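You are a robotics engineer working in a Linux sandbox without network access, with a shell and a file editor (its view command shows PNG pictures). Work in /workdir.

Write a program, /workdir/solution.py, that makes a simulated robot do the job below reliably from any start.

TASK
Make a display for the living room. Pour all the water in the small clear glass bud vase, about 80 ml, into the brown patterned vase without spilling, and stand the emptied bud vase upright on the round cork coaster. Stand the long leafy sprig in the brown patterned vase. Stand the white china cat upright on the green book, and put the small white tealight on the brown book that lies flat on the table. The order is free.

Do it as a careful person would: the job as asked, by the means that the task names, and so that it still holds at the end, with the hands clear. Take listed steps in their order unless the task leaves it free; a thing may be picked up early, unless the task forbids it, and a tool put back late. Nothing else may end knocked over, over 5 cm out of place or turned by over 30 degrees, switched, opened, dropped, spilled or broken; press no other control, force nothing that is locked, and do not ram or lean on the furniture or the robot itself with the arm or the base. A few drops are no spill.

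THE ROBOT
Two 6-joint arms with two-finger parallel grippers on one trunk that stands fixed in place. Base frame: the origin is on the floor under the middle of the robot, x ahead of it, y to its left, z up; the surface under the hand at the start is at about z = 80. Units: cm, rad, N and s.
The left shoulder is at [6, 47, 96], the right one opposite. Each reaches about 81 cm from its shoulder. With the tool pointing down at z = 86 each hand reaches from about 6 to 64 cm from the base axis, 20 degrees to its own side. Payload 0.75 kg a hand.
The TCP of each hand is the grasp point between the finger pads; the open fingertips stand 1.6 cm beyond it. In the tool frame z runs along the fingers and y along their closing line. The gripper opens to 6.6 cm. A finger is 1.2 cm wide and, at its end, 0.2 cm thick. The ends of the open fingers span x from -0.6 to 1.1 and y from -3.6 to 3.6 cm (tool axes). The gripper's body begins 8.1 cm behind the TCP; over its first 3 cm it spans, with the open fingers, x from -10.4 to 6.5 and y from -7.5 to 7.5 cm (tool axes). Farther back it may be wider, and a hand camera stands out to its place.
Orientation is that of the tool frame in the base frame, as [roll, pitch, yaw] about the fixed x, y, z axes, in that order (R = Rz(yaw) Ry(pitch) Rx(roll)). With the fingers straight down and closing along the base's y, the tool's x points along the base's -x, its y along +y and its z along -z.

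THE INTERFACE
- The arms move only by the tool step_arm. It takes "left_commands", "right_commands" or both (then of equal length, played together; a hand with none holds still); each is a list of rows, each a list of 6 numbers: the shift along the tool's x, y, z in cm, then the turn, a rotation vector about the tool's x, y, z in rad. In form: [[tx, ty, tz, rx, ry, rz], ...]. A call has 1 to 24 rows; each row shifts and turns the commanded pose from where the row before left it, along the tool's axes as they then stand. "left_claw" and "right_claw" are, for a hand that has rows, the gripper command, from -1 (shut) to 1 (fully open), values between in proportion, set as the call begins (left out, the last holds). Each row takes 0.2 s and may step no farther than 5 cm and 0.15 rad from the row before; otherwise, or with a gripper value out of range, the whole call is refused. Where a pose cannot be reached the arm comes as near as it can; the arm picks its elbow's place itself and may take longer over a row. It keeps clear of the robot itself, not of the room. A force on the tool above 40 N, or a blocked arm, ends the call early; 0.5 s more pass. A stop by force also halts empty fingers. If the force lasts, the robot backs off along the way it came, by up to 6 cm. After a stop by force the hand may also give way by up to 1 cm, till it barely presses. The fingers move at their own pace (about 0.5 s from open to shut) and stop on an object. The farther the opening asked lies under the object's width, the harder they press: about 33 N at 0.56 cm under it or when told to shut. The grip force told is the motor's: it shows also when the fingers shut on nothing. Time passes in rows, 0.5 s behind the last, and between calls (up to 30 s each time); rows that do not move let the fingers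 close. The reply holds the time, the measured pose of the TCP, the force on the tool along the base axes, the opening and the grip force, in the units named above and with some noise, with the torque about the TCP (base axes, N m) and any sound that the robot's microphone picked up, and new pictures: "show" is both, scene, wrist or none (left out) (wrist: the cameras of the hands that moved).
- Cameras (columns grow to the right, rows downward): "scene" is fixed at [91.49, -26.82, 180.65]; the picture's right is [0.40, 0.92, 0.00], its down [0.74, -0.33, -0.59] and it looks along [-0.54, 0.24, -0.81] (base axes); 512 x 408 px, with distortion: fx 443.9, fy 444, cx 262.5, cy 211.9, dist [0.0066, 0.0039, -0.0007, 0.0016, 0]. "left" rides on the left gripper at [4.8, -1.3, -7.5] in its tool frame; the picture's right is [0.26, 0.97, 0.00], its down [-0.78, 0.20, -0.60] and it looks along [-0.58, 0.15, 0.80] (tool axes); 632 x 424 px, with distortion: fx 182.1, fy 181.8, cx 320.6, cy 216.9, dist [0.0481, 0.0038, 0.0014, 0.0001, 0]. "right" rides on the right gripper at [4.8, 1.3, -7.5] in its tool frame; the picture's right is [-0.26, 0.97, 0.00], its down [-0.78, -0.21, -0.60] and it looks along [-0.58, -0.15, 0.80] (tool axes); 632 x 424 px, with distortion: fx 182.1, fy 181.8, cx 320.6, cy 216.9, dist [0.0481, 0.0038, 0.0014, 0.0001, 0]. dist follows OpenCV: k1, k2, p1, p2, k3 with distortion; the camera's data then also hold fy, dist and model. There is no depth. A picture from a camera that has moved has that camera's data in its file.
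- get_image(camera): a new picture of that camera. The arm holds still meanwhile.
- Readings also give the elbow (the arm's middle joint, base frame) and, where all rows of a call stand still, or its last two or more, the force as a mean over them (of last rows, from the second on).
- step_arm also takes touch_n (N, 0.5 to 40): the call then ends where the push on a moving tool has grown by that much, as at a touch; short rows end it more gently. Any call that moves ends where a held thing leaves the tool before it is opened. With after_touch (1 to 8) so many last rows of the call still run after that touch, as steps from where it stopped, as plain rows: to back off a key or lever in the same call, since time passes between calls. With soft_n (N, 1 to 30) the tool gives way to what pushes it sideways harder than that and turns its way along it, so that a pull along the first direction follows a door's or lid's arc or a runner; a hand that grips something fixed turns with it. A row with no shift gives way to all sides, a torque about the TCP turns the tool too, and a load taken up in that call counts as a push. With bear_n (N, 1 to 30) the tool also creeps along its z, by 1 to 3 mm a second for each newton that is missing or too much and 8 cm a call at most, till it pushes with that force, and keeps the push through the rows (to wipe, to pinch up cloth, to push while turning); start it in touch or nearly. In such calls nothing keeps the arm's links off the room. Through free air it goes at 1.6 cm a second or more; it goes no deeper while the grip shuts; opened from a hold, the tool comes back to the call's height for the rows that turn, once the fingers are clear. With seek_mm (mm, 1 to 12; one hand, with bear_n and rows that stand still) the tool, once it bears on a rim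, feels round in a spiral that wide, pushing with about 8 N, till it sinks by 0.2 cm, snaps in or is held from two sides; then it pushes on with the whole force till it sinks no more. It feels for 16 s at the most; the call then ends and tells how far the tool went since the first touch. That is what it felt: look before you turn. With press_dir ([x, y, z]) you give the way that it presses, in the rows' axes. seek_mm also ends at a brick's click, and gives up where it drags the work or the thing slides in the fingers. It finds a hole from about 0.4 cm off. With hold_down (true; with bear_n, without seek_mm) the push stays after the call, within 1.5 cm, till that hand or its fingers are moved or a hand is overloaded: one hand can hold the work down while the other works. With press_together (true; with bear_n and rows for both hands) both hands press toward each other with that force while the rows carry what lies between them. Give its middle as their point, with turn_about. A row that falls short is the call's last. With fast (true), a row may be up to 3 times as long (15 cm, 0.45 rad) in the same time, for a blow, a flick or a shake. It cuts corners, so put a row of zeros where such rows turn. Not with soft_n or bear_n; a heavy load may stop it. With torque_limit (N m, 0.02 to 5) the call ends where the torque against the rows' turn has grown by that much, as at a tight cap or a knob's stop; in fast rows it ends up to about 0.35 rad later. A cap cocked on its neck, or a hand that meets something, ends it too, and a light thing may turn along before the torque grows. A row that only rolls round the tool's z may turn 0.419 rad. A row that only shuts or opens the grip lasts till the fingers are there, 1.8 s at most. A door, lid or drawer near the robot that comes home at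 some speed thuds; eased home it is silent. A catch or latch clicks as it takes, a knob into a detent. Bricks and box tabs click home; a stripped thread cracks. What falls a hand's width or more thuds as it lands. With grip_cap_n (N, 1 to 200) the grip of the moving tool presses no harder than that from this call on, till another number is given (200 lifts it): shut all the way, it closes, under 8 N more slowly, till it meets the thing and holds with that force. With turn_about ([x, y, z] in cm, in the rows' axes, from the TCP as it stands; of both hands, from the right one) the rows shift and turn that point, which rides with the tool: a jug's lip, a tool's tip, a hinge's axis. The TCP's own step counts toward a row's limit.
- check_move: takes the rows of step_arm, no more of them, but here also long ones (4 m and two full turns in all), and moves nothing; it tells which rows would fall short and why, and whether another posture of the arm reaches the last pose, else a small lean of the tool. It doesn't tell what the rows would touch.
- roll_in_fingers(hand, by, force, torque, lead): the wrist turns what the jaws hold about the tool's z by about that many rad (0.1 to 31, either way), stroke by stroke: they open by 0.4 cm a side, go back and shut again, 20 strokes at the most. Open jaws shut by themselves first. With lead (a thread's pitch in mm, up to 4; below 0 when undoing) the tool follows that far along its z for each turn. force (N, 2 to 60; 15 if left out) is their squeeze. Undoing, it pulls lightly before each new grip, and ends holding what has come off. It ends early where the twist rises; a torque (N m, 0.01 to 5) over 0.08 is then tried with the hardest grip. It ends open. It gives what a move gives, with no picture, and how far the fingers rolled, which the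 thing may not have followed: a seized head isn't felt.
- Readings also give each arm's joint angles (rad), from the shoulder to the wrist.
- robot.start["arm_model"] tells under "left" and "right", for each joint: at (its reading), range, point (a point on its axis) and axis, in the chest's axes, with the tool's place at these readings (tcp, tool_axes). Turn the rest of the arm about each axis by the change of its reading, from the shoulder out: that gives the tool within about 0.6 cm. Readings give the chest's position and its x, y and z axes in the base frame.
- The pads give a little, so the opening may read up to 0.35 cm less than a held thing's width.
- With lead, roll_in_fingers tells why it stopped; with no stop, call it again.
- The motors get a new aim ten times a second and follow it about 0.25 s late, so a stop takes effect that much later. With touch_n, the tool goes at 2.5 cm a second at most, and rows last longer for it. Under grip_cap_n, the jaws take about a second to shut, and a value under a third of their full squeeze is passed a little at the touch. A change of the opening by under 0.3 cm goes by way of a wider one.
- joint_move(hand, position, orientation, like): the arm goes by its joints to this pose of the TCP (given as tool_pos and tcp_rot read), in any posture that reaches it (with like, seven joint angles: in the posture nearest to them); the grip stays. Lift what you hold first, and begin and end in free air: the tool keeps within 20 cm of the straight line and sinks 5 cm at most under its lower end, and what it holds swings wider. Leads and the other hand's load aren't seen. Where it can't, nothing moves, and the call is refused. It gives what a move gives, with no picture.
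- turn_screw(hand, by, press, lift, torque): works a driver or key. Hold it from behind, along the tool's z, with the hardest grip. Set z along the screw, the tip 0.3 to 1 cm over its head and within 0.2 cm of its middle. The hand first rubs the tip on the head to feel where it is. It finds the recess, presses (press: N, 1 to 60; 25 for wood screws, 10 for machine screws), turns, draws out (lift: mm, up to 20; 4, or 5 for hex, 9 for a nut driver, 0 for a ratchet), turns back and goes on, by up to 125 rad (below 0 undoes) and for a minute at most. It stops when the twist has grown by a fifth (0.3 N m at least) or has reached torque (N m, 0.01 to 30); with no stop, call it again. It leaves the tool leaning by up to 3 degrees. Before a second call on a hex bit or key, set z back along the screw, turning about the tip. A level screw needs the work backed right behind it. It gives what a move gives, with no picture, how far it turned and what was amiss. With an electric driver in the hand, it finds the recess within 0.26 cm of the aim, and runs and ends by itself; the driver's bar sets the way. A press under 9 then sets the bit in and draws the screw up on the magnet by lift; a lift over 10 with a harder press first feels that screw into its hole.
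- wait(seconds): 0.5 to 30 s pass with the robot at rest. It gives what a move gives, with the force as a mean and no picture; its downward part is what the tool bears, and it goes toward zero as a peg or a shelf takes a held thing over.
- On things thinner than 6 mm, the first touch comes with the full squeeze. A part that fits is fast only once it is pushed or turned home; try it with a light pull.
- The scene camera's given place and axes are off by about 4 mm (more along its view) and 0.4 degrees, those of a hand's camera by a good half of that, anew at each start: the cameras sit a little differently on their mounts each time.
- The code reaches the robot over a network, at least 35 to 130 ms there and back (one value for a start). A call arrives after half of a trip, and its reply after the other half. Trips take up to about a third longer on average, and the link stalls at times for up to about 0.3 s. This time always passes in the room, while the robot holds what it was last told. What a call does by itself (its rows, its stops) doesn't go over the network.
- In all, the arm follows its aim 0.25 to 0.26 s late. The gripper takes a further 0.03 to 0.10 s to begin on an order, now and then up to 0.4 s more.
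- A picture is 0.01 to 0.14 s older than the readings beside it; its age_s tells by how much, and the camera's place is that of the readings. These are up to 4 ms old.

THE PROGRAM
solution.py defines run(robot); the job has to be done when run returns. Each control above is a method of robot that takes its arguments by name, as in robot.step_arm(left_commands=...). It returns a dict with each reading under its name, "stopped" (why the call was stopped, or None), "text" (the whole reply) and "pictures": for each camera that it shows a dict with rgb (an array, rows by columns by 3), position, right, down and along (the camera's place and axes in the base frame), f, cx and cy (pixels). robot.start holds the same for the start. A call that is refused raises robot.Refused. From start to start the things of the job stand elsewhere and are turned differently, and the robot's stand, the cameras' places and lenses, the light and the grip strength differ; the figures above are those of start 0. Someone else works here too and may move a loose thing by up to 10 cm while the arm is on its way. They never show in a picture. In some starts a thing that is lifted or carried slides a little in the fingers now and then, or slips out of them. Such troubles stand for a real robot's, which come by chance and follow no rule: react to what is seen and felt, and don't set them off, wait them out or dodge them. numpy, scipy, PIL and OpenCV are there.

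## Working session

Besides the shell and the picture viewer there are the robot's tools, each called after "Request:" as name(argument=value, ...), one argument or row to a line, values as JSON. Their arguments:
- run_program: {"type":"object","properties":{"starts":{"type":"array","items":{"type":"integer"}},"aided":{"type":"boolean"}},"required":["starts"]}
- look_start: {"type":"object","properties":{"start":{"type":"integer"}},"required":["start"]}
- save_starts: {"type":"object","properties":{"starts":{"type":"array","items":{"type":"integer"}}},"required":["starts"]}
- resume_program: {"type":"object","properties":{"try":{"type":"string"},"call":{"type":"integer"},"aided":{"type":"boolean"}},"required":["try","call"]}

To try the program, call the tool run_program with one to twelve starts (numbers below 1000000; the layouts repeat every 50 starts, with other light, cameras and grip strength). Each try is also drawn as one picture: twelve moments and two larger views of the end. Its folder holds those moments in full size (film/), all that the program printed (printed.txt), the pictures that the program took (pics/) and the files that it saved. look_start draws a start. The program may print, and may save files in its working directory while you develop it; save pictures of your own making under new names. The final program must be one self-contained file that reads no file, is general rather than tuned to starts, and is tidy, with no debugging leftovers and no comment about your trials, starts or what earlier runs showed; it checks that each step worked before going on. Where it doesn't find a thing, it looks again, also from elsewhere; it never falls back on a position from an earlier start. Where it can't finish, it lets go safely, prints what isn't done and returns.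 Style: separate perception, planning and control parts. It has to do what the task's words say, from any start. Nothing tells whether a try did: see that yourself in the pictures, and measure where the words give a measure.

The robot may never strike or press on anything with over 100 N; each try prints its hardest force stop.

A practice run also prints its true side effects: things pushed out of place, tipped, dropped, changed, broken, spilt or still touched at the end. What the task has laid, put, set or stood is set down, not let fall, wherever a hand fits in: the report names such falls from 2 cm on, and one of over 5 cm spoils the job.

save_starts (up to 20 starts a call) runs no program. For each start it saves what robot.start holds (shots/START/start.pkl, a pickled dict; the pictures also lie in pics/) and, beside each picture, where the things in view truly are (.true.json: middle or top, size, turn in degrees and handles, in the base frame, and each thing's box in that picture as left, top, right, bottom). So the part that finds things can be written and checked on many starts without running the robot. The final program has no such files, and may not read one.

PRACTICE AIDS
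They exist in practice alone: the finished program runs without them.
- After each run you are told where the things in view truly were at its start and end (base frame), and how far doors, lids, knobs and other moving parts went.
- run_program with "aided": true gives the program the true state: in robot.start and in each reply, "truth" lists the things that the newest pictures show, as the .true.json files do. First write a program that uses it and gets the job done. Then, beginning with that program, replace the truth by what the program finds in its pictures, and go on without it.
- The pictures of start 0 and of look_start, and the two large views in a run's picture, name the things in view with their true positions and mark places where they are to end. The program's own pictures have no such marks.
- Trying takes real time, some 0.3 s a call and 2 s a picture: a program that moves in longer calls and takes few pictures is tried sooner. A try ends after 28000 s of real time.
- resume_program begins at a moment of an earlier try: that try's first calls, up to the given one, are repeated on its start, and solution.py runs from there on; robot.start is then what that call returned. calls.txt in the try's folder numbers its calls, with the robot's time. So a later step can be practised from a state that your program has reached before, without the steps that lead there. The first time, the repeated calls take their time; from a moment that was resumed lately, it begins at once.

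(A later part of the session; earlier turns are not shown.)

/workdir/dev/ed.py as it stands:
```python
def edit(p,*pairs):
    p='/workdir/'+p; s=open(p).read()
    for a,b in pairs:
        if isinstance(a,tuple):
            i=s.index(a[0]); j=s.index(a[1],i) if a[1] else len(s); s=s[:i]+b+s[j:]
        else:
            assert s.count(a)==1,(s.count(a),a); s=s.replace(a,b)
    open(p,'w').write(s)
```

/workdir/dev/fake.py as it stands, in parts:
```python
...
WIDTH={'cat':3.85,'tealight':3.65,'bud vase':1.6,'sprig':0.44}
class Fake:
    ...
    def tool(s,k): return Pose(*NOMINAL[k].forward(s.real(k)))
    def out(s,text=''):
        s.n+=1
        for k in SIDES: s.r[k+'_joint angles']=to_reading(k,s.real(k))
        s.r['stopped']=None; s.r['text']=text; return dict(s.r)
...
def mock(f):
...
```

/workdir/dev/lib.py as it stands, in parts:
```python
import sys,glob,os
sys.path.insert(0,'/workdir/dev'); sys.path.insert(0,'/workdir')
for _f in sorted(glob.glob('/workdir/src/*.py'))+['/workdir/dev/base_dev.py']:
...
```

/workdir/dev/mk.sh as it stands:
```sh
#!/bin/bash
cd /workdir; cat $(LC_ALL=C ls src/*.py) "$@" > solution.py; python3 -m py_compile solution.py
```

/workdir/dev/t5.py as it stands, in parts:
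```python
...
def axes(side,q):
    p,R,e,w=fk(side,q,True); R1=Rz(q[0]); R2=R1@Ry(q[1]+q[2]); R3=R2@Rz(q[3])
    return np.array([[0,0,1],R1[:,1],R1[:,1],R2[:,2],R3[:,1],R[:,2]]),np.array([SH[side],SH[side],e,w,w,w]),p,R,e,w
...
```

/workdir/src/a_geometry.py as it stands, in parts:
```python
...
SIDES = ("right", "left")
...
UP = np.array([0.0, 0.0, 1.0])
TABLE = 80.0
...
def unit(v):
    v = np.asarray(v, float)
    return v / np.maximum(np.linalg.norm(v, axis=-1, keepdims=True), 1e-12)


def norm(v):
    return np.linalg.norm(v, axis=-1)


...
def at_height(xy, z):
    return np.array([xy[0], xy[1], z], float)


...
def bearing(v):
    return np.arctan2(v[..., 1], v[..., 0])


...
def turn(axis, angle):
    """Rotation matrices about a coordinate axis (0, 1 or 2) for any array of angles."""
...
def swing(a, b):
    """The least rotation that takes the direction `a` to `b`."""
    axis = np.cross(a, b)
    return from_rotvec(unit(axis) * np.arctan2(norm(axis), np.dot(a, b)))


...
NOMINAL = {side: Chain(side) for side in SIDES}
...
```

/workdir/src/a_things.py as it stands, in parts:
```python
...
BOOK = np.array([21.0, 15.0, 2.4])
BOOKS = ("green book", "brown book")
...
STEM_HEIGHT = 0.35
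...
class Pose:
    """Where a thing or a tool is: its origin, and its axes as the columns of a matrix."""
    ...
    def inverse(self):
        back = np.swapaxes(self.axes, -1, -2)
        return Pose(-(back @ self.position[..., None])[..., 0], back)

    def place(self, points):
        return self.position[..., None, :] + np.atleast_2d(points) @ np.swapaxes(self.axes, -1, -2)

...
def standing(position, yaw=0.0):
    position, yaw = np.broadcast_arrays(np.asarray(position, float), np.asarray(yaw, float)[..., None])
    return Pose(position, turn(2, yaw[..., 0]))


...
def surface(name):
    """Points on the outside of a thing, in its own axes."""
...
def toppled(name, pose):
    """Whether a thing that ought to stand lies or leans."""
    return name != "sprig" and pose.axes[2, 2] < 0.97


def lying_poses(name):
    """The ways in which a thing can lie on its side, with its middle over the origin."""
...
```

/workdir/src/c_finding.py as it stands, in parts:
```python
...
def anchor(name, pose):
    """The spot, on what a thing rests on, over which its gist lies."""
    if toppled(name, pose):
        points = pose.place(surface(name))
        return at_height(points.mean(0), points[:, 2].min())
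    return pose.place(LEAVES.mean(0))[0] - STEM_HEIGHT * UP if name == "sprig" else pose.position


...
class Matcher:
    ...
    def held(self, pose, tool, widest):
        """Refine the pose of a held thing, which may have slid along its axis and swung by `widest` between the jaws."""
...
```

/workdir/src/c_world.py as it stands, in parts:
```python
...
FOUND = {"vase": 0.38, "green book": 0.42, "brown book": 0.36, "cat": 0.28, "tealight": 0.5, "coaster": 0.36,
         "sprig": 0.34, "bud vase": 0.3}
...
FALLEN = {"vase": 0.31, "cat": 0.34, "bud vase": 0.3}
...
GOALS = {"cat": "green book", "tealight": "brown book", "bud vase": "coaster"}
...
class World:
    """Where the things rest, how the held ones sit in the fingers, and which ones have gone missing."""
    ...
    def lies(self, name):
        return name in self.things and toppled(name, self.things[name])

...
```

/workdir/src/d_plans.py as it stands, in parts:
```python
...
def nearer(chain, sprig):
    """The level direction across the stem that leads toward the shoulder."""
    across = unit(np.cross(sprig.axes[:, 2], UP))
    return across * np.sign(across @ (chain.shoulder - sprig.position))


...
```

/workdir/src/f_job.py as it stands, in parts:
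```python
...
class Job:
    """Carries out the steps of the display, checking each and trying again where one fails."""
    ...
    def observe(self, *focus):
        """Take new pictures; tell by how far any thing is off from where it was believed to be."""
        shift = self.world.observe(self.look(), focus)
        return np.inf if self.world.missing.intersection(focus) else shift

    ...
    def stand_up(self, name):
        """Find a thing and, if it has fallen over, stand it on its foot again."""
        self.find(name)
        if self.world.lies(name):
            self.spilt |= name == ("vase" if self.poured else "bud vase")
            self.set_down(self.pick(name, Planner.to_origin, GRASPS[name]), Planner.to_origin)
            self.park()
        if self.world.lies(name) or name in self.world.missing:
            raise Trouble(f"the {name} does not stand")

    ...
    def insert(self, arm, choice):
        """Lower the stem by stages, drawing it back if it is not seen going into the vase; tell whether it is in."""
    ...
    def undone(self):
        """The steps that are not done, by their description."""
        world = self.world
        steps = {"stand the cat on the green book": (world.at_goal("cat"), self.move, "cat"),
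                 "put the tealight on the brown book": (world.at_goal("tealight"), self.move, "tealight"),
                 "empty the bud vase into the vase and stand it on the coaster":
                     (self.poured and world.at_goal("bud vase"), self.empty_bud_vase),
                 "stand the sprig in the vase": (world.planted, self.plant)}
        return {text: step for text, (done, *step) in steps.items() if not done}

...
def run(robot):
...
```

```bash
cd /workdir; cat > /tmp/e.py <<'EOF'
import sys; sys.path.insert(0,'/workdir/dev')
from ed import edit
edit('src/f_job.py',
("""            self.spilt |= name == ("vase" if self.poured else "bud vase")
""","""            self.spilt |= name == ("vase" if self.poured else "bud vase")
            self.world.planted &= name != "vase"
"""),
("""(world.planted, self.plant)}""","""(world.planted and not world.lies("vase"), self.plant)}"""))
EOF
python3 /tmp/e.py; dev/mk.sh; cat dev/lib.py | head -40; cat > dev/fuzz.py <<'EOF'
# random troubles on the kinematic stand-in, to shake out exceptions in the recovery paths
from fake import *
import io, contextlib
WIDTH['vase']=0.6
def land(f,name,p,rng):
    c=p.place(surface(name)).mean(0); c[:2]+=rng.normal(size=2)*1.5; c[0]=max(c[0],27); c[2]=TABLE
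    if name=='sprig':
        b=bearing(p.axes[:,2])+rng.normal()*0.5
        return standing(c,b+np.pi/2)*Pose(np.array([0,18,STEM_HEIGHT]),turn(0,np.pi/2))
    for s in GOALS.values():
        l=f.W[s].inverse().place(c)[0]
        if s in BOOKS and np.all(np.abs(l[:2])<BOOK[:2]/2): c[2]=TABLE+BOOK[2]
    if name in FALLEN and rng.random()<0.6:
        ls=lying_poses(name); return standing(c,rng.uniform(0,6.3))*ls[rng.integers(len(ls))]
    return standing(c,rng.uniform(0,6.3))
class Fuzz(Fake):
    def step_arm(s,**k):
        rng=s.rng
        for side in SIDES:
            if side+'_claw' in k and k[side+'_claw']<-0.99 and toppled('vase',s.W['vase']) and norm(s.tool(side).position-s.W['vase'].place(18*UP)[0])<4:
                s.held[side]=('vase',s.tool(side).inverse()*s.W['vase']); s.r[side+'_opening']=0.6; return s.out()
        for side in list(s.held):
            if side+'_commands' in k and side+'_claw' not in k and rng.random()<s.slip:
                k[side+'_commands']=k[side+'_commands'][:rng.integers(1,len(k[side+'_commands'])+1)]
                Fake.step_arm(s,**k); n=s.held.pop(side)[0]; s.W[n]=land(s,n,s.W[n],rng); s.r[side+'_opening']=0.0; s.notes.append('slip '+n+'*'*bool(toppled(n,s.W[n])))
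                return dict(s.out(),stopped='the held thing left the tool')
        if s.n>40 and rng.random()<s.slip/25 and not any(n=='vase' for n,_ in s.held.values()):
            s.W['vase']=land(s,'vase',s.W['vase'],rng); s.notes.append('vase'+'*'*bool(toppled('vase',s.W['vase'])))
        if s.n>40 and rng.random()<s.slip/6:
            s.notes.append('force'); return dict(s.out(),stopped='force above 40 N')
        return Fake.step_arm(s,**k)
def mock2(f):
    mock(f); rng=f.rng
    def search(s,name,views,reach=np.inf):
        if rng.random()<f.blind or name==f.never: return False
        s.things[name]=f.W[name]; s.missing.discard(name); return True
    def follow(s,name,views,measure):
        p=f.W[name]
        if rng.random()<f.blind/20 or toppled(name,p)!=toppled(name,s.things[name]): s.missing.add(name); return
        if name!='sprig' and not toppled(name,p): p=standing(at_height(p.position,s.things[name].position[2]),bearing(p.axes[:,0]))
        s.things[name]=p; s.missing.discard(name)
    L=World.learn
    def learn(s,views):
        L(s,views)
        for n in FOUND:
            if rng.random()<f.blind/4 or n==f.never: del s.things[n]; s.missing.add(n)
    World.search,World.follow,World.learn=search,follow,learn
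    World.leaves_over_vase=lambda s,v:float(f.W['sprig'].axes[2,2]>0.8)
    def rake(job):
        RAKE(job); p=f.W['sprig']; c=anchor('sprig',p); d=nearer(NOMINAL['right'],p)
        new=p.position+6*d; R=swing(unit((p.position-c)*[1,1,0]),unit((new-c)*[1,1,0])); f.W['sprig']=Pose(c+R@(p.position-c),R@p.axes); job.observe('sprig')
    Job.rake=rake
RAKE=Job.rake
for seed in range(int(sys.argv[1]),int(sys.argv[2])):
    i=seed%38; f=Fuzz(i,seed); f.slip=f.rng.choice([0.03,0.08]); f.blind=f.rng.choice([0,0.3]); f.never=f.rng.choice(list(FOUND)) if f.rng.random()<0.1 else None; mock2(f); t=time.process_time()
    buf=io.StringIO()
    try:
        with contextlib.redirect_stdout(buf): run(f)
    except Exception: print('CRASH',traceback.format_exc()[-900:])
    W=f.W; off=[round(float(norm((W[a_].position-W[b].position)[:2])),1) for a_,b in list(GOALS.items())+[('sprig','vase')]]
    lines=buf.getvalue().strip().split('\n'); bad=[l for l in lines if l.startswith('Not')]
    print(seed,'calls',f.n,'cpu',round(time.process_time()-t),'off',off,'held',list(f.held),f.never or '',[n[:14] for n in f.notes],[b[:40] for b in bad],sorted({l[9:60] for l in lines if l.startswith('Trouble') and 'stopped' not in l}) if bad else '',flush=True)
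EOF
cd dev; export OMP_NUM_THREADS=1 OPENBLAS_NUM_THREADS=1; (timeout 560 python3 fuzz.py 0 20 > /tmp/fz0.txt 2>&1 &  timeout 560 python3 fuzz.py 20 40 > /tmp/fz1.txt 2>&1; wait); cat /tmp/fz0.txt /tmp/fz1.txt | cut -c1-420
```

```text
import sys,glob,os
sys.path.insert(0,'/workdir/dev'); sys.path.insert(0,'/workdir')
for _f in sorted(glob.glob('/workdir/src/*.py'))+['/workdir/dev/base_dev.py']:
    exec(compile(open(_f).read(),_f,'exec'))
from mos import mosaic
from tools_truth import start as saved_start
CRASH l.py", line 154, in grip
    self.send([self.aim] * rows, **{self.side + "_claw": claw}, **options)
    ~~~~~~~~~^^^^^^^^^^^^^^^^^^^^^^^^^^^^^^^^^^^^^^^^^^^^^^^^^^^^^^^^^^^^^
  File "/workdir/src/e_control.py", line 100, in send
    stop = self.step(aims, **options)
  File "/workdir/src/e_control.py", line 91, in step
    reply = self.rig.call("step_arm", **{self.side + "_commands": rows[first:first + 24]}, **options)
  File "/workdir/src/e_control.py", line 172, in call
    reply = getattr(self.robot, name)(**arguments)
  File "/workdir/dev/fuzz.py", line 31, in step_arm
    return Fake.step_arm(s,**k)
           ~~~~~~~~~~~~~^^^^^^^
  File "/workdir/dev/fake.py", line 45, in step_arm
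    pts=s.W[n].place(np.linspace(0,{'sprig':19,'bud vase':12,'cat':9,'tealight':1}[n],40)[:,None]*UP)
                                   ~~~~~~~~~~~~~~~~~~~~~~~~~~~~~~~~~~~~~~~~~~~~~~~^^^
KeyError: 'vase'

0 calls 38 cpu 2 off [17.1, 52.1, 16.5, 26.9] held ['left'] brown book ['moved vase [ 2'] [] 
CRASH l.py", line 154, in grip
    self.send([self.aim] * rows, **{self.side + "_claw": claw}, **options)
    ~~~~~~~~~^^^^^^^^^^^^^^^^^^^^^^^^^^^^^^^^^^^^^^^^^^^^^^^^^^^^^^^^^^^^^
  File "/workdir/src/e_control.py", line 100, in send
    stop = self.step(aims, **options)
  File "/workdir/src/e_control.py", line 91, in step
    reply = self.rig.call("step_arm", **{self.side + "_commands": rows[first:first + 24]}, **options)
  File "/workdir/src/e_control.py", line 172, in call
    reply = getattr(self.robot, name)(**arguments)
  File "/workdir/dev/fuzz.py", line 31, in step_arm
    return Fake.step_arm(s,**k)
           ~~~~~~~~~~~~~^^^^^^^
  File "/workdir/dev/fake.py", line 45, in step_arm
    pts=s.W[n].place(np.linspace(0,{'sprig':19,'bud vase':12,'cat':9,'tealight':1}[n],40)[:,None]*UP)
                                   ~~~~~~~~~~~~~~~~~~~~~~~~~~~~~~~~~~~~~~~~~~~~~~~^^^
KeyError: 'vase'

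1 calls 38 cpu 2 off [17.6, 47.1, 13.3, 18.4] held ['left']  [] [] 
CRASH l.py", line 154, in grip
    self.send([self.aim] * rows, **{self.side + "_claw": claw}, **options)
    ~~~~~~~~~^^^^^^^^^^^^^^^^^^^^^^^^^^^^^^^^^^^^^^^^^^^^^^^^^^^^^^^^^^^^^
  File "/workdir/src/e_control.py", line 100, in send
    stop = self.step(aims, **options)
  File "/workdir/src/e_control.py", line 91, in step
    reply = self.rig.call("step_arm", **{self.side + "_commands": rows[first:first + 24]}, **options)
  File "/workdir/src/e_control.py", line 172, in call
    reply = getattr(self.robot, name)(**arguments)
  File "/workdir/dev/fuzz.py", line 31, in step_arm
    return Fake.step_arm(s,**k)
           ~~~~~~~~~~~~~^^^^^^^
  File "/workdir/dev/fake.py", line 45, in step_arm
    pts=s.W[n].place(np.linspace(0,{'sprig':19,'bud vase':12,'cat':9,'tealight':1}[n],40)[:,None]*UP)
                                   ~~~~~~~~~~~~~~~~~~~~~~~~~~~~~~~~~~~~~~~~~~~~~~~^^^
KeyError: 'vase'

2 calls 38 cpu 2 off [18.4, 44.2, 21.2, 28.8] held ['left']  ['moved vase [-4'] [] 
CRASH l.py", line 154, in grip
    self.send([self.aim] * rows, **{self.side + "_claw": claw}, **options)
    ~~~~~~~~~^^^^^^^^^^^^^^^^^^^^^^^^^^^^^^^^^^^^^^^^^^^^^^^^^^^^^^^^^^^^^
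  File "/workdir/src/e_control.py", line 100, in send
    stop = self.step(aims, **options)
  File "/workdir/src/e_control.py", line 91, in step
    reply = self.rig.call("step_arm", **{self.side + "_commands": rows[first:first + 24]}, **options)
  File "/workdir/src/e_control.py", line 172, in call
    reply = getattr(self.robot, name)(**arguments)
  File "/workdir/dev/fuzz.py", line 31, in step_arm
    return Fake.step_arm(s,**k)
           ~~~~~~~~~~~~~^^^^^^^
  File "/workdir/dev/fake.py", line 45, in step_arm
    pts=s.W[n].place(np.linspace(0,{'sprig':19,'bud vase':12,'cat':9,'tealight':1}[n],40)[:,None]*UP)
                                   ~~~~~~~~~~~~~~~~~~~~~~~~~~~~~~~~~~~~~~~~~~~~~~~^^^
KeyError: 'vase'

3 calls 38 cpu 2 off [15.5, 47.9, 17.9, 20.0] held ['left']  ['moved vase [-0'] [] 
CRASH l.py", line 154, in grip
    self.send([self.aim] * rows, **{self.side + "_claw": claw}, **options)
    ~~~~~~~~~^^^^^^^^^^^^^^^^^^^^^^^^^^^^^^^^^^^^^^^^^^^^^^^^^^^^^^^^^^^^^
  File "/workdir/src/e_control.py", line 100, in send
    stop = self.step(aims, **options)
  File "/workdir/src/e_control.py", line 91, in step
    reply = self.rig.call("step_arm", **{self.side + "_commands": rows[first:first + 24]}, **options)
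  File "/workdir/src/e_control.py", line 172, in call
    reply = getattr(self.robot, name)(**arguments)
  File "/workdir/dev/fuzz.py", line 31, in step_arm
    return Fake.step_arm(s,**k)
           ~~~~~~~~~~~~~^^^^^^^
  File "/workdir/dev/fake.py", line 45, in step_arm
    pts=s.W[n].place(np.linspace(0,{'sprig':19,'bud vase':12,'cat':9,'tealight':1}[n],40)[:,None]*UP)
                                   ~~~~~~~~~~~~~~~~~~~~~~~~~~~~~~~~~~~~~~~~~~~~~~~^^^
KeyError: 'vase'

4 calls 38 cpu 2 off [17.8, 42.3, 12.9, 20.1] held ['left']  ['moved vase [ 2'] [] 
CRASH l.py", line 154, in grip
    self.send([self.aim] * rows, **{self.side + "_claw": claw}, **options)
    ~~~~~~~~~^^^^^^^^^^^^^^^^^^^^^^^^^^^^^^^^^^^^^^^^^^^^^^^^^^^^^^^^^^^^^
  File "/workdir/src/e_control.py", line 100, in send
    stop = self.step(aims, **options)
  File "/workdir/src/e_control.py", line 91, in step
    reply = self.rig.call("step_arm", **{self.side + "_commands": rows[first:first + 24]}, **options)
  File "/workdir/src/e_control.py", line 172, in call
    reply = getattr(self.robot, name)(**arguments)
  File "/workdir/dev/fuzz.py", line 31, in step_arm
    return Fake.step_arm(s,**k)
           ~~~~~~~~~~~~~^^^^^^^
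  File "/workdir/dev/fake.py", line 45, in step_arm
    pts=s.W[n].place(np.linspace(0,{'sprig':19,'bud vase':12,'cat':9,'tealight':1}[n],40)[:,None]*UP)
                                   ~~~~~~~~~~~~~~~~~~~~~~~~~~~~~~~~~~~~~~~~~~~~~~~^^^
KeyError: 'vase'

5 calls 38 cpu 2 off [21.3, 35.9, 16.0, 17.0] held ['left']  ['moved vase [6.'] [] 
CRASH l.py", line 154, in grip
    self.send([self.aim] * rows, **{self.side + "_claw": claw}, **options)
    ~~~~~~~~~^^^^^^^^^^^^^^^^^^^^^^^^^^^^^^^^^^^^^^^^^^^^^^^^^^^^^^^^^^^^^
  File "/workdir/src/e_control.py", line 100, in send
    stop = self.step(aims, **options)
  File "/workdir/src/e_control.py", line 91, in step
    reply = self.rig.call("step_arm", **{self.side + "_commands": rows[first:first + 24]}, **options)
  File "/workdir/src/e_control.py", line 172, in call
    reply = getattr(self.robot, name)(**arguments)
  File "/workdir/dev/fuzz.py", line 31, in step_arm
    return Fake.step_arm(s,**k)
           ~~~~~~~~~~~~~^^^^^^^
  File "/workdir/dev/fake.py", line 45, in step_arm
    pts=s.W[n].place(np.linspace(0,{'sprig':19,'bud vase':12,'cat':9,'tealight':1}[n],40)[:,None]*UP)
                                   ~~~~~~~~~~~~~~~~~~~~~~~~~~~~~~~~~~~~~~~~~~~~~~~^^^
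KeyError: 'vase'

6 calls 38 cpu 2 off [15.4, 46.8, 14.1, 21.7] held ['left']  [] [] 
CRASH l.py", line 154, in grip
    self.send([self.aim] * rows, **{self.side + "_claw": claw}, **options)
    ~~~~~~~~~^^^^^^^^^^^^^^^^^^^^^^^^^^^^^^^^^^^^^^^^^^^^^^^^^^^^^^^^^^^^^
  File "/workdir/src/e_control.py", line 100, in send
    stop = self.step(aims, **options)
  File "/workdir/src/e_control.py", line 91, in step
    reply = self.rig.call("step_arm", **{self.side + "_commands": rows[first:first + 24]}, **options)
  File "/workdir/src/e_control.py", line 172, in call
    reply = getattr(self.robot, name)(**arguments)
  File "/workdir/dev/fuzz.py", line 31, in step_arm
    return Fake.step_arm(s,**k)
           ~~~~~~~~~~~~~^^^^^^^
  File "/workdir/dev/fake.py", line 45, in step_arm
    pts=s.W[n].place(np.linspace(0,{'sprig':19,'bud vase':12,'cat':9,'tealight':1}[n],40)[:,None]*UP)
                                   ~~~~~~~~~~~~~~~~~~~~~~~~~~~~~~~~~~~~~~~~~~~~~~~^^^
KeyError: 'vase'

7 calls 50 cpu 3 off [22.0, 43.2, 16.4, 21.8] held ['left']  [] [] 
CRASH l.py", line 154, in grip
    self.send([self.aim] * rows, **{self.side + "_claw": claw}, **options)
    ~~~~~~~~~^^^^^^^^^^^^^^^^^^^^^^^^^^^^^^^^^^^^^^^^^^^^^^^^^^^^^^^^^^^^^
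  File "/workdir/src/e_control.py", line 100, in send
    stop = self.step(aims, **options)
  File "/workdir/src/e_control.py", line 91, in step
    reply = self.rig.call("step_arm", **{self.side + "_commands": rows[first:first + 24]}, **options)
  File "/workdir/src/e_control.py", line 172, in call
    reply = getattr(self.robot, name)(**arguments)
  File "/workdir/dev/fuzz.py", line 31, in step_arm
    return Fake.step_arm(s,**k)
           ~~~~~~~~~~~~~^^^^^^^
  File "/workdir/dev/fake.py", line 45, in step_arm
    pts=s.W[n].place(np.linspace(0,{'sprig':19,'bud vase':12,'cat':9,'tealight':1}[n],40)[:,None]*UP)
                                   ~~~~~~~~~~~~~~~~~~~~~~~~~~~~~~~~~~~~~~~~~~~~~~~^^^
KeyError: 'vase'

8 calls 38 cpu 2 off [24.9, 52.0, 17.3, 23.3] held ['left']  ['moved vase [-6'] [] 
CRASH l.py", line 154, in grip
    self.send([self.aim] * rows, **{self.side + "_claw": claw}, **options)
    ~~~~~~~~~^^^^^^^^^^^^^^^^^^^^^^^^^^^^^^^^^^^^^^^^^^^^^^^^^^^^^^^^^^^^^
  File "/workdir/src/e_control.py", line 100, in send
    stop = self.step(aims, **options)
  File "/workdir/src/e_control.py", line 91, in step
    reply = self.rig.call("step_arm", **{self.side + "_commands": rows[first:first + 24]}, **options)
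  File "/workdir/src/e_control.py", line 172, in call
    reply = getattr(self.robot, name)(**arguments)
  File "/workdir/dev/fuzz.py", line 31, in step_arm
    return Fake.step_arm(s,**k)
           ~~~~~~~~~~~~~^^^^^^^
  File "/workdir/dev/fake.py", line 45, in step_arm
    pts=s.W[n].place(np.linspace(0,{'sprig':19,'bud vase':12,'cat':9,'tealight':1}[n],40)[:,None]*UP)
                                   ~~~~~~~~~~~~~~~~~~~~~~~~~~~~~~~~~~~~~~~~~~~~~~~^^^
KeyError: 'vase'

9 calls 38 cpu 2 off [15.6, 34.1, 17.9, 20.0] held ['left']  [] [] 
CRASH l.py", line 154, in grip
    self.send([self.aim] * rows, **{self.side + "_claw": claw}, **options)
    ~~~~~~~~~^^^^^^^^^^^^^^^^^^^^^^^^^^^^^^^^^^^^^^^^^^^^^^^^^^^^^^^^^^^^^
  File "/workdir/src/e_control.py", line 100, in send
    stop = self.step(aims, **options)
  File "/workdir/src/e_control.py", line 91, in step
    reply = self.rig.call("step_arm", **{self.side + "_commands": rows[first:first + 24]}, **options)
  File "/workdir/src/e_control.py", line 172, in call
    reply = getattr(self.robot, name)(**arguments)
  File "/workdir/dev/fuzz.py", line 31, in step_arm
    return Fake.step_arm(s,**k)
           ~~~~~~~~~~~~~^^^^^^^
  File "/workdir/dev/fake.py", line 45, in step_arm
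    pts=s.W[n].place(np.linspace(0,{'sprig':19,'bud vase':12,'cat':9,'tealight':1}[n],40)[:,None]*UP)
                                   ~~~~~~~~~~~~~~~~~~~~~~~~~~~~~~~~~~~~~~~~~~~~~~~^^^
KeyError: 'vase'

10 calls 38 cpu 2 off [28.8, 42.1, 13.3, 27.2] held ['left']  ['moved vase [-5'] [] 
CRASH l.py", line 154, in grip
    self.send([self.aim] * rows, **{self.side + "_claw": claw}, **options)
    ~~~~~~~~~^^^^^^^^^^^^^^^^^^^^^^^^^^^^^^^^^^^^^^^^^^^^^^^^^^^^^^^^^^^^^
  File "/workdir/src/e_control.py", line 100, in send
    stop = self.step(aims, **options)
  File "/workdir/src/e_control.py", line 91, in step
    reply = self.rig.call("step_arm", **{self.side + "_commands": rows[first:first + 24]}, **options)
  File "/workdir/src/e_control.py", line 172, in call
    reply = getattr(self.robot, name)(**arguments)
  File "/workdir/dev/fuzz.py", line 31, in step_arm
    return Fake.step_arm(s,**k)
           ~~~~~~~~~~~~~^^^^^^^
  File "/workdir/dev/fake.py", line 45, in step_arm
    pts=s.W[n].place(np.linspace(0,{'sprig':19,'bud vase':12,'cat':9,'tealight':1}[n],40)[:,None]*UP)
                                   ~~~~~~~~~~~~~~~~~~~~~~~~~~~~~~~~~~~~~~~~~~~~~~~^^^
KeyError: 'vase'

11 calls 45 cpu 3 off [20.3, 38.2, 16.8, 17.2] held ['left']  ['moved cat [-8.'] [] 
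CRASH l.py", line 154, in grip
    self.send([self.aim] * rows, **{self.side + "_claw": claw}, **options)
    ~~~~~~~~~^^^^^^^^^^^^^^^^^^^^^^^^^^^^^^^^^^^^^^^^^^^^^^^^^^^^^^^^^^^^^
  File "/workdir/src/e_control.py", line 100, in send
    stop = self.step(aims, **options)
  File "/workdir/src/e_control.py", line 91, in step
    reply = self.rig.call("step_arm", **{self.side + "_commands": rows[first:first + 24]}, **options)
  File "/workdir/src/e_control.py", line 172, in call
    reply = getattr(self.robot, name)(**arguments)
  File "/workdir/dev/fuzz.py", line 31, in step_arm
    return Fake.step_arm(s,**k)
           ~~~~~~~~~~~~~^^^^^^^
  File "/workdir/dev/fake.py", line 45, in step_arm
    pts=s.W[n].place(np.linspace(0,{'sprig':19,'bud vase':12,'cat':9,'tealight':1}[n],40)[:,None]*UP)
                                   ~~~~~~~~~~~~~~~~~~~~~~~~~~~~~~~~~~~~~~~~~~~~~~~^^^
KeyError: 'vase'

12 calls 39 cpu 2 off [20.5, 44.0, 13.6, 24.0] held ['left']  ['moved vase [-3'] [] 
CRASH l.py", line 154, in grip
    self.send([self.aim] * rows, **{self.side + "_claw": claw}, **options)
    ~~~~~~~~~^^^^^^^^^^^^^^^^^^^^^^^^^^^^^^^^^^^^^^^^^^^^^^^^^^^^^^^^^^^^^
  File "/workdir/src/e_control.py", line 100, in send
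    stop = self.step(aims, **options)
  File "/workdir/src/e_control.py", line 91, in step
    reply = self.rig.call("step_arm", **{self.side + "_commands": rows[first:first + 24]}, **options)
  File "/workdir/src/e_control.py", line 172, in call
    reply = getattr(self.robot, name)(**arguments)
  File "/workdir/dev/fuzz.py", line 31, in step_arm
    return Fake.step_arm(s,**k)
           ~~~~~~~~~~~~~^^^^^^^
  File "/workdir/dev/fake.py", line 45, in step_arm
    pts=s.W[n].place(np.linspace(0,{'sprig':19,'bud vase':12,'cat':9,'tealight':1}[n],40)[:,None]*UP)
                                   ~~~~~~~~~~~~~~~~~~~~~~~~~~~~~~~~~~~~~~~~~~~~~~~^^^
KeyError: 'vase'

13 calls 38 cpu 2 off [21.0, 50.5, 29.5, 18.4] held ['left']  [] [] 
CRASH l.py", line 154, in grip
    self.send([self.aim] * rows, **{self.side + "_claw": claw}, **options)
    ~~~~~~~~~^^^^^^^^^^^^^^^^^^^^^^^^^^^^^^^^^^^^^^^^^^^^^^^^^^^^^^^^^^^^^
  File "/workdir/src/e_control.py", line 100, in send
    stop = self.step(aims, **options)
  File "/workdir/src/e_control.py", line 91, in step
    reply = self.rig.call("step_arm", **{self.side + "_commands": rows[first:first + 24]}, **options)
  File "/workdir/src/e_control.py", line 172, in call
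    reply = getattr(self.robot, name)(**arguments)
  File "/workdir/dev/fuzz.py", line 31, in step_arm
    return Fake.step_arm(s,**k)
           ~~~~~~~~~~~~~^^^^^^^
  File "/workdir/dev/fake.py", line 45, in step_arm
    pts=s.W[n].place(np.linspace(0,{'sprig':19,'bud vase':12,'cat':9,'tealight':1}[n],40)[:,None]*UP)
                                   ~~~~~~~~~~~~~~~~~~~~~~~~~~~~~~~~~~~~~~~~~~~~~~~^^^
KeyError: 'vase'

14 calls 39 cpu 2 off [25.0, 36.9, 15.0, 21.1] held ['left']  [] [] 
< truncated lines 277-453 >
...   ~~~~~~~~~~~~~~~~~~~~~~~~~~~~~~~~~~~~~~~~~~~~~~~^^^
KeyError: 'vase'

24 calls 38 cpu 2 off [20.5, 34.2, 15.9, 20.9] held ['left']  [] [] 
CRASH l.py", line 154, in grip
    self.send([self.aim] * rows, **{self.side + "_claw": claw}, **options)
    ~~~~~~~~~^^^^^^^^^^^^^^^^^^^^^^^^^^^^^^^^^^^^^^^^^^^^^^^^^^^^^^^^^^^^^
  File "/workdir/src/e_control.py", line 100, in send
    stop = self.step(aims, **options)
  File "/workdir/src/e_control.py", line 91, in step
    reply = self.rig.call("step_arm", **{self.side + "_commands": rows[first:first + 24]}, **options)
  File "/workdir/src/e_control.py", line 172, in call
    reply = getattr(self.robot, name)(**arguments)
  File "/workdir/dev/fuzz.py", line 31, in step_arm
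    return Fake.step_arm(s,**k)
           ~~~~~~~~~~~~~^^^^^^^
  File "/workdir/dev/fake.py", line 45, in step_arm
    pts=s.W[n].place(np.linspace(0,{'sprig':19,'bud vase':12,'cat':9,'tealight':1}[n],40)[:,None]*UP)
                                   ~~~~~~~~~~~~~~~~~~~~~~~~~~~~~~~~~~~~~~~~~~~~~~~^^^
KeyError: 'vase'

25 calls 44 cpu 3 off [19.1, 41.7, 13.6, 21.7] held ['left']  [] [] 
CRASH l.py", line 154, in grip
    self.send([self.aim] * rows, **{self.side + "_claw": claw}, **options)
    ~~~~~~~~~^^^^^^^^^^^^^^^^^^^^^^^^^^^^^^^^^^^^^^^^^^^^^^^^^^^^^^^^^^^^^
  File "/workdir/src/e_control.py", line 100, in send
    stop = self.step(aims, **options)
  File "/workdir/src/e_control.py", line 91, in step
    reply = self.rig.call("step_arm", **{self.side + "_commands": rows[first:first + 24]}, **options)
  File "/workdir/src/e_control.py", line 172, in call
    reply = getattr(self.robot, name)(**arguments)
  File "/workdir/dev/fuzz.py", line 31, in step_arm
    return Fake.step_arm(s,**k)
           ~~~~~~~~~~~~~^^^^^^^
  File "/workdir/dev/fake.py", line 45, in step_arm
    pts=s.W[n].place(np.linspace(0,{'sprig':19,'bud vase':12,'cat':9,'tealight':1}[n],40)[:,None]*UP)
                                   ~~~~~~~~~~~~~~~~~~~~~~~~~~~~~~~~~~~~~~~~~~~~~~~^^^
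KeyError: 'vase'

26 calls 88 cpu 6 off [23.0, 39.3, 13.3, 17.9] held ['right'] green book ['force', 'moved coaster '] [] 
CRASH l.py", line 154, in grip
    self.send([self.aim] * rows, **{self.side + "_claw": claw}, **options)
    ~~~~~~~~~^^^^^^^^^^^^^^^^^^^^^^^^^^^^^^^^^^^^^^^^^^^^^^^^^^^^^^^^^^^^^
  File "/workdir/src/e_control.py", line 100, in send
    stop = self.step(aims, **options)
  File "/workdir/src/e_control.py", line 91, in step
    reply = self.rig.call("step_arm", **{self.side + "_commands": rows[first:first + 24]}, **options)
  File "/workdir/src/e_control.py", line 172, in call
    reply = getattr(self.robot, name)(**arguments)
  File "/workdir/dev/fuzz.py", line 31, in step_arm
    return Fake.step_arm(s,**k)
           ~~~~~~~~~~~~~^^^^^^^
  File "/workdir/dev/fake.py", line 45, in step_arm
    pts=s.W[n].place(np.linspace(0,{'sprig':19,'bud vase':12,'cat':9,'tealight':1}[n],40)[:,None]*UP)
                                   ~~~~~~~~~~~~~~~~~~~~~~~~~~~~~~~~~~~~~~~~~~~~~~~^^^
KeyError: 'vase'

27 calls 39 cpu 2 off [28.1, 47.1, 13.8, 24.5] held ['left']  ['moved cat [ 3.'] [] 
CRASH l.py", line 154, in grip
    self.send([self.aim] * rows, **{self.side + "_claw": claw}, **options)
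    ~~~~~~~~~^^^^^^^^^^^^^^^^^^^^^^^^^^^^^^^^^^^^^^^^^^^^^^^^^^^^^^^^^^^^^
  File "/workdir/src/e_control.py", line 100, in send
    stop = self.step(aims, **options)
  File "/workdir/src/e_control.py", line 91, in step
    reply = self.rig.call("step_arm", **{self.side + "_commands": rows[first:first + 24]}, **options)
  File "/workdir/src/e_control.py", line 172, in call
    reply = getattr(self.robot, name)(**arguments)
  File "/workdir/dev/fuzz.py", line 31, in step_arm
    return Fake.step_arm(s,**k)
           ~~~~~~~~~~~~~^^^^^^^
  File "/workdir/dev/fake.py", line 45, in step_arm
    pts=s.W[n].place(np.linspace(0,{'sprig':19,'bud vase':12,'cat':9,'tealight':1}[n],40)[:,None]*UP)
                                   ~~~~~~~~~~~~~~~~~~~~~~~~~~~~~~~~~~~~~~~~~~~~~~~^^^
KeyError: 'vase'

28 calls 38 cpu 2 off [24.9, 34.3, 16.9, 15.6] held ['left']  ['moved vase [-4'] [] 
CRASH l.py", line 154, in grip
    self.send([self.aim] * rows, **{self.side + "_claw": claw}, **options)
    ~~~~~~~~~^^^^^^^^^^^^^^^^^^^^^^^^^^^^^^^^^^^^^^^^^^^^^^^^^^^^^^^^^^^^^
  File "/workdir/src/e_control.py", line 100, in send
    stop = self.step(aims, **options)
  File "/workdir/src/e_control.py", line 91, in step
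    reply = self.rig.call("step_arm", **{self.side + "_commands": rows[first:first + 24]}, **options)
  File "/workdir/src/e_control.py", line 172, in call
    reply = getattr(self.robot, name)(**arguments)
  File "/workdir/dev/fuzz.py", line 31, in step_arm
    return Fake.step_arm(s,**k)
           ~~~~~~~~~~~~~^^^^^^^
  File "/workdir/dev/fake.py", line 45, in step_arm
    pts=s.W[n].place(np.linspace(0,{'sprig':19,'bud vase':12,'cat':9,'tealight':1}[n],40)[:,None]*UP)
                                   ~~~~~~~~~~~~~~~~~~~~~~~~~~~~~~~~~~~~~~~~~~~~~~~^^^
KeyError: 'vase'

29 calls 38 cpu 2 off [27.0, 34.3, 13.3, 21.4] held ['left']  [] [] 
CRASH l.py", line 154, in grip
    self.send([self.aim] * rows, **{self.side + "_claw": claw}, **options)
    ~~~~~~~~~^^^^^^^^^^^^^^^^^^^^^^^^^^^^^^^^^^^^^^^^^^^^^^^^^^^^^^^^^^^^^
  File "/workdir/src/e_control.py", line 100, in send
    stop = self.step(aims, **options)
  File "/workdir/src/e_control.py", line 91, in step
    reply = self.rig.call("step_arm", **{self.side + "_commands": rows[first:first + 24]}, **options)
  File "/workdir/src/e_control.py", line 172, in call
    reply = getattr(self.robot, name)(**arguments)
  File "/workdir/dev/fuzz.py", line 31, in step_arm
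    return Fake.step_arm(s,**k)
           ~~~~~~~~~~~~~^^^^^^^
  File "/workdir/dev/fake.py", line 45, in step_arm
    pts=s.W[n].place(np.linspace(0,{'sprig':19,'bud vase':12,'cat':9,'tealight':1}[n],40)[:,None]*UP)
                                   ~~~~~~~~~~~~~~~~~~~~~~~~~~~~~~~~~~~~~~~~~~~~~~~^^^
KeyError: 'vase'

30 calls 76 cpu 6 off [19.4, 46.6, 16.4, 23.0] held ['right'] cat ['moved cat [-2.'] [] 
CRASH l.py", line 154, in grip
    self.send([self.aim] * rows, **{self.side + "_claw": claw}, **options)
    ~~~~~~~~~^^^^^^^^^^^^^^^^^^^^^^^^^^^^^^^^^^^^^^^^^^^^^^^^^^^^^^^^^^^^^
  File "/workdir/src/e_control.py", line 100, in send
    stop = self.step(aims, **options)
  File "/workdir/src/e_control.py", line 91, in step
    reply = self.rig.call("step_arm", **{self.side + "_commands": rows[first:first + 24]}, **options)
  File "/workdir/src/e_control.py", line 172, in call
    reply = getattr(self.robot, name)(**arguments)
  File "/workdir/dev/fuzz.py", line 31, in step_arm
    return Fake.step_arm(s,**k)
           ~~~~~~~~~~~~~^^^^^^^
  File "/workdir/dev/fake.py", line 45, in step_arm
    pts=s.W[n].place(np.linspace(0,{'sprig':19,'bud vase':12,'cat':9,'tealight':1}[n],40)[:,None]*UP)
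                                   ~~~~~~~~~~~~~~~~~~~~~~~~~~~~~~~~~~~~~~~~~~~~~~~^^^
KeyError: 'vase'

31 calls 38 cpu 2 off [22.7, 48.6, 13.4, 27.3] held ['left']  [] [] 
CRASH l.py", line 154, in grip
    self.send([self.aim] * rows, **{self.side + "_claw": claw}, **options)
    ~~~~~~~~~^^^^^^^^^^^^^^^^^^^^^^^^^^^^^^^^^^^^^^^^^^^^^^^^^^^^^^^^^^^^^
  File "/workdir/src/e_control.py", line 100, in send
    stop = self.step(aims, **options)
  File "/workdir/src/e_control.py", line 91, in step
    reply = self.rig.call("step_arm", **{self.side + "_commands": rows[first:first + 24]}, **options)
  File "/workdir/src/e_control.py", line 172, in call
    reply = getattr(self.robot, name)(**arguments)
  File "/workdir/dev/fuzz.py", line 31, in step_arm
    return Fake.step_arm(s,**k)
           ~~~~~~~~~~~~~^^^^^^^
  File "/workdir/dev/fake.py", line 45, in step_arm
    pts=s.W[n].place(np.linspace(0,{'sprig':19,'bud vase':12,'cat':9,'tealight':1}[n],40)[:,None]*UP)
                                   ~~~~~~~~~~~~~~~~~~~~~~~~~~~~~~~~~~~~~~~~~~~~~~~^^^
KeyError: 'vase'

32 calls 38 cpu 2 off [16.0, 41.0, 20.7, 21.5] held ['left']  [] [] 
CRASH l.py", line 154, in grip
    self.send([self.aim] * rows, **{self.side + "_claw": claw}, **options)
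    ~~~~~~~~~^^^^^^^^^^^^^^^^^^^^^^^^^^^^^^^^^^^^^^^^^^^^^^^^^^^^^^^^^^^^^
  File "/workdir/src/e_control.py", line 100, in send
    stop = self.step(aims, **options)
  File "/workdir/src/e_control.py", line 91, in step
    reply = self.rig.call("step_arm", **{self.side + "_commands": rows[first:first + 24]}, **options)
  File "/workdir/src/e_control.py", line 172, in call
    reply = getattr(self.robot, name)(**arguments)
  File "/workdir/dev/fuzz.py", line 31, in step_arm
    return Fake.step_arm(s,**k)
           ~~~~~~~~~~~~~^^^^^^^
  File "/workdir/dev/fake.py", line 45, in step_arm
    pts=s.W[n].place(np.linspace(0,{'sprig':19,'bud vase':12,'cat':9,'tealight':1}[n],40)[:,None]*UP)
                                   ~~~~~~~~~~~~~~~~~~~~~~~~~~~~~~~~~~~~~~~~~~~~~~~^^^
KeyError: 'vase'

33 calls 38 cpu 2 off [21.8, 44.3, 18.2, 17.7] held ['left']  [] [] 
CRASH l.py", line 154, in grip
    self.send([self.aim] * rows, **{self.side + "_claw": claw}, **options)
    ~~~~~~~~~^^^^^^^^^^^^^^^^^^^^^^^^^^^^^^^^^^^^^^^^^^^^^^^^^^^^^^^^^^^^^
  File "/workdir/src/e_control.py", line 100, in send
    stop = self.step(aims, **options)
  File "/workdir/src/e_control.py", line 91, in step
    reply = self.rig.call("step_arm", **{self.side + "_commands": rows[first:first + 24]}, **options)
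  File "/workdir/src/e_control.py", line 172, in call
    reply = getattr(self.robot, name)(**arguments)
  File "/workdir/dev/fuzz.py", line 31, in step_arm
    return Fake.step_arm(s,**k)
           ~~~~~~~~~~~~~^^^^^^^
  File "/workdir/dev/fake.py", line 45, in step_arm
    pts=s.W[n].place(np.linspace(0,{'sprig':19,'bud vase':12,'cat':9,'tealight':1}[n],40)[:,None]*UP)
                                   ~~~~~~~~~~~~~~~~~~~~~~~~~~~~~~~~~~~~~~~~~~~~~~~^^^
KeyError: 'vase'

34 calls 40 cpu 3 off [23.2, 38.6, 16.5, 21.3] held ['left']  ['moved cat [ 0.'] [] 
CRASH l.py", line 154, in grip
    self.send([self.aim] * rows, **{self.side + "_claw": claw}, **options)
    ~~~~~~~~~^^^^^^^^^^^^^^^^^^^^^^^^^^^^^^^^^^^^^^^^^^^^^^^^^^^^^^^^^^^^^
  File "/workdir/src/e_control.py", line 100, in send
    stop = self.step(aims, **options)
  File "/workdir/src/e_control.py", line 91, in step
    reply = self.rig.call("step_arm", **{self.side + "_commands": rows[first:first + 24]}, **options)
  File "/workdir/src/e_control.py", line 172, in call
    reply = getattr(self.robot, name)(**arguments)
  File "/workdir/dev/fuzz.py", line 31, in step_arm
    return Fake.step_arm(s,**k)
           ~~~~~~~~~~~~~^^^^^^^
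  File "/workdir/dev/fake.py", line 45, in step_arm
    pts=s.W[n].place(np.linspace(0,{'sprig':19,'bud vase':12,'cat':9,'tealight':1}[n],40)[:,None]*UP)
                                   ~~~~~~~~~~~~~~~~~~~~~~~~~~~~~~~~~~~~~~~~~~~~~~~^^^
KeyError: 'vase'

35 calls 40 cpu 2 off [23.3, 51.2, 13.4, 19.6] held ['left']  ['moved cat [ 5.'] [] 
CRASH l.py", line 154, in grip
    self.send([self.aim] * rows, **{self.side + "_claw": claw}, **options)
    ~~~~~~~~~^^^^^^^^^^^^^^^^^^^^^^^^^^^^^^^^^^^^^^^^^^^^^^^^^^^^^^^^^^^^^
  File "/workdir/src/e_control.py", line 100, in send
    stop = self.step(aims, **options)
  File "/workdir/src/e_control.py", line 91, in step
    reply = self.rig.call("step_arm", **{self.side + "_commands": rows[first:first + 24]}, **options)
  File "/workdir/src/e_control.py", line 172, in call
    reply = getattr(self.robot, name)(**arguments)
  File "/workdir/dev/fuzz.py", line 31, in step_arm
    return Fake.step_arm(s,**k)
           ~~~~~~~~~~~~~^^^^^^^
  File "/workdir/dev/fake.py", line 45, in step_arm
    pts=s.W[n].place(np.linspace(0,{'sprig':19,'bud vase':12,'cat':9,'tealight':1}[n],40)[:,None]*UP)
                                   ~~~~~~~~~~~~~~~~~~~~~~~~~~~~~~~~~~~~~~~~~~~~~~~^^^
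KeyError: 'vase'

36 calls 38 cpu 2 off [21.2, 50.5, 16.5, 22.5] held ['left']  [] [] 
CRASH l.py", line 154, in grip
    self.send([self.aim] * rows, **{self.side + "_claw": claw}, **options)
    ~~~~~~~~~^^^^^^^^^^^^^^^^^^^^^^^^^^^^^^^^^^^^^^^^^^^^^^^^^^^^^^^^^^^^^
  File "/workdir/src/e_control.py", line 100, in send
    stop = self.step(aims, **options)
  File "/workdir/src/e_control.py", line 91, in step
    reply = self.rig.call("step_arm", **{self.side + "_commands": rows[first:first + 24]}, **options)
  File "/workdir/src/e_control.py", line 172, in call
    reply = getattr(self.robot, name)(**arguments)
  File "/workdir/dev/fuzz.py", line 31, in step_arm
    return Fake.step_arm(s,**k)
           ~~~~~~~~~~~~~^^^^^^^
  File "/workdir/dev/fake.py", line 45, in step_arm
    pts=s.W[n].place(np.linspace(0,{'sprig':19,'bud vase':12,'cat':9,'tealight':1}[n],40)[:,None]*UP)
                                   ~~~~~~~~~~~~~~~~~~~~~~~~~~~~~~~~~~~~~~~~~~~~~~~^^^
KeyError: 'vase'

37 calls 38 cpu 2 off [29.6, 22.4, 18.0, 14.7] held ['left'] coaster ['moved tealight'] [] 
CRASH l.py", line 154, in grip
    self.send([self.aim] * rows, **{self.side + "_claw": claw}, **options)
    ~~~~~~~~~^^^^^^^^^^^^^^^^^^^^^^^^^^^^^^^^^^^^^^^^^^^^^^^^^^^^^^^^^^^^^
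  File "/workdir/src/e_control.py", line 100, in send
    stop = self.step(aims, **options)
  File "/workdir/src/e_control.py", line 91, in step
    reply = self.rig.call("step_arm", **{self.side + "_commands": rows[first:first + 24]}, **options)
  File "/workdir/src/e_control.py", line 172, in call
    reply = getattr(self.robot, name)(**arguments)
  File "/workdir/dev/fuzz.py", line 31, in step_arm
    return Fake.step_arm(s,**k)
           ~~~~~~~~~~~~~^^^^^^^
  File "/workdir/dev/fake.py", line 45, in step_arm
    pts=s.W[n].place(np.linspace(0,{'sprig':19,'bud vase':12,'cat':9,'tealight':1}[n],40)[:,None]*UP)
                                   ~~~~~~~~~~~~~~~~~~~~~~~~~~~~~~~~~~~~~~~~~~~~~~~^^^
KeyError: 'vase'

38 calls 41 cpu 2 off [17.1, 45.7, 16.5, 24.9] held ['left']  ['moved tealight'] [] 
CRASH l.py", line 154, in grip
    self.send([self.aim] * rows, **{self.side + "_claw": claw}, **options)
    ~~~~~~~~~^^^^^^^^^^^^^^^^^^^^^^^^^^^^^^^^^^^^^^^^^^^^^^^^^^^^^^^^^^^^^
  File "/workdir/src/e_control.py", line 100, in send
    stop = self.step(aims, **options)
  File "/workdir/src/e_control.py", line 91, in step
    reply = self.rig.call("step_arm", **{self.side + "_commands": rows[first:first + 24]}, **options)
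  File "/workdir/src/e_control.py", line 172, in call
    reply = getattr(self.robot, name)(**arguments)
  File "/workdir/dev/fuzz.py", line 31, in step_arm
    return Fake.step_arm(s,**k)
           ~~~~~~~~~~~~~^^^^^^^
  File "/workdir/dev/fake.py", line 45, in step_arm
    pts=s.W[n].place(np.linspace(0,{'sprig':19,'bud vase':12,'cat':9,'tealight':1}[n],40)[:,None]*UP)
                                   ~~~~~~~~~~~~~~~~~~~~~~~~~~~~~~~~~~~~~~~~~~~~~~~^^^
KeyError: 'vase'

39 calls 38 cpu 2 off [17.6, 47.1, 13.3, 18.4] held ['left']  [] [] 
```

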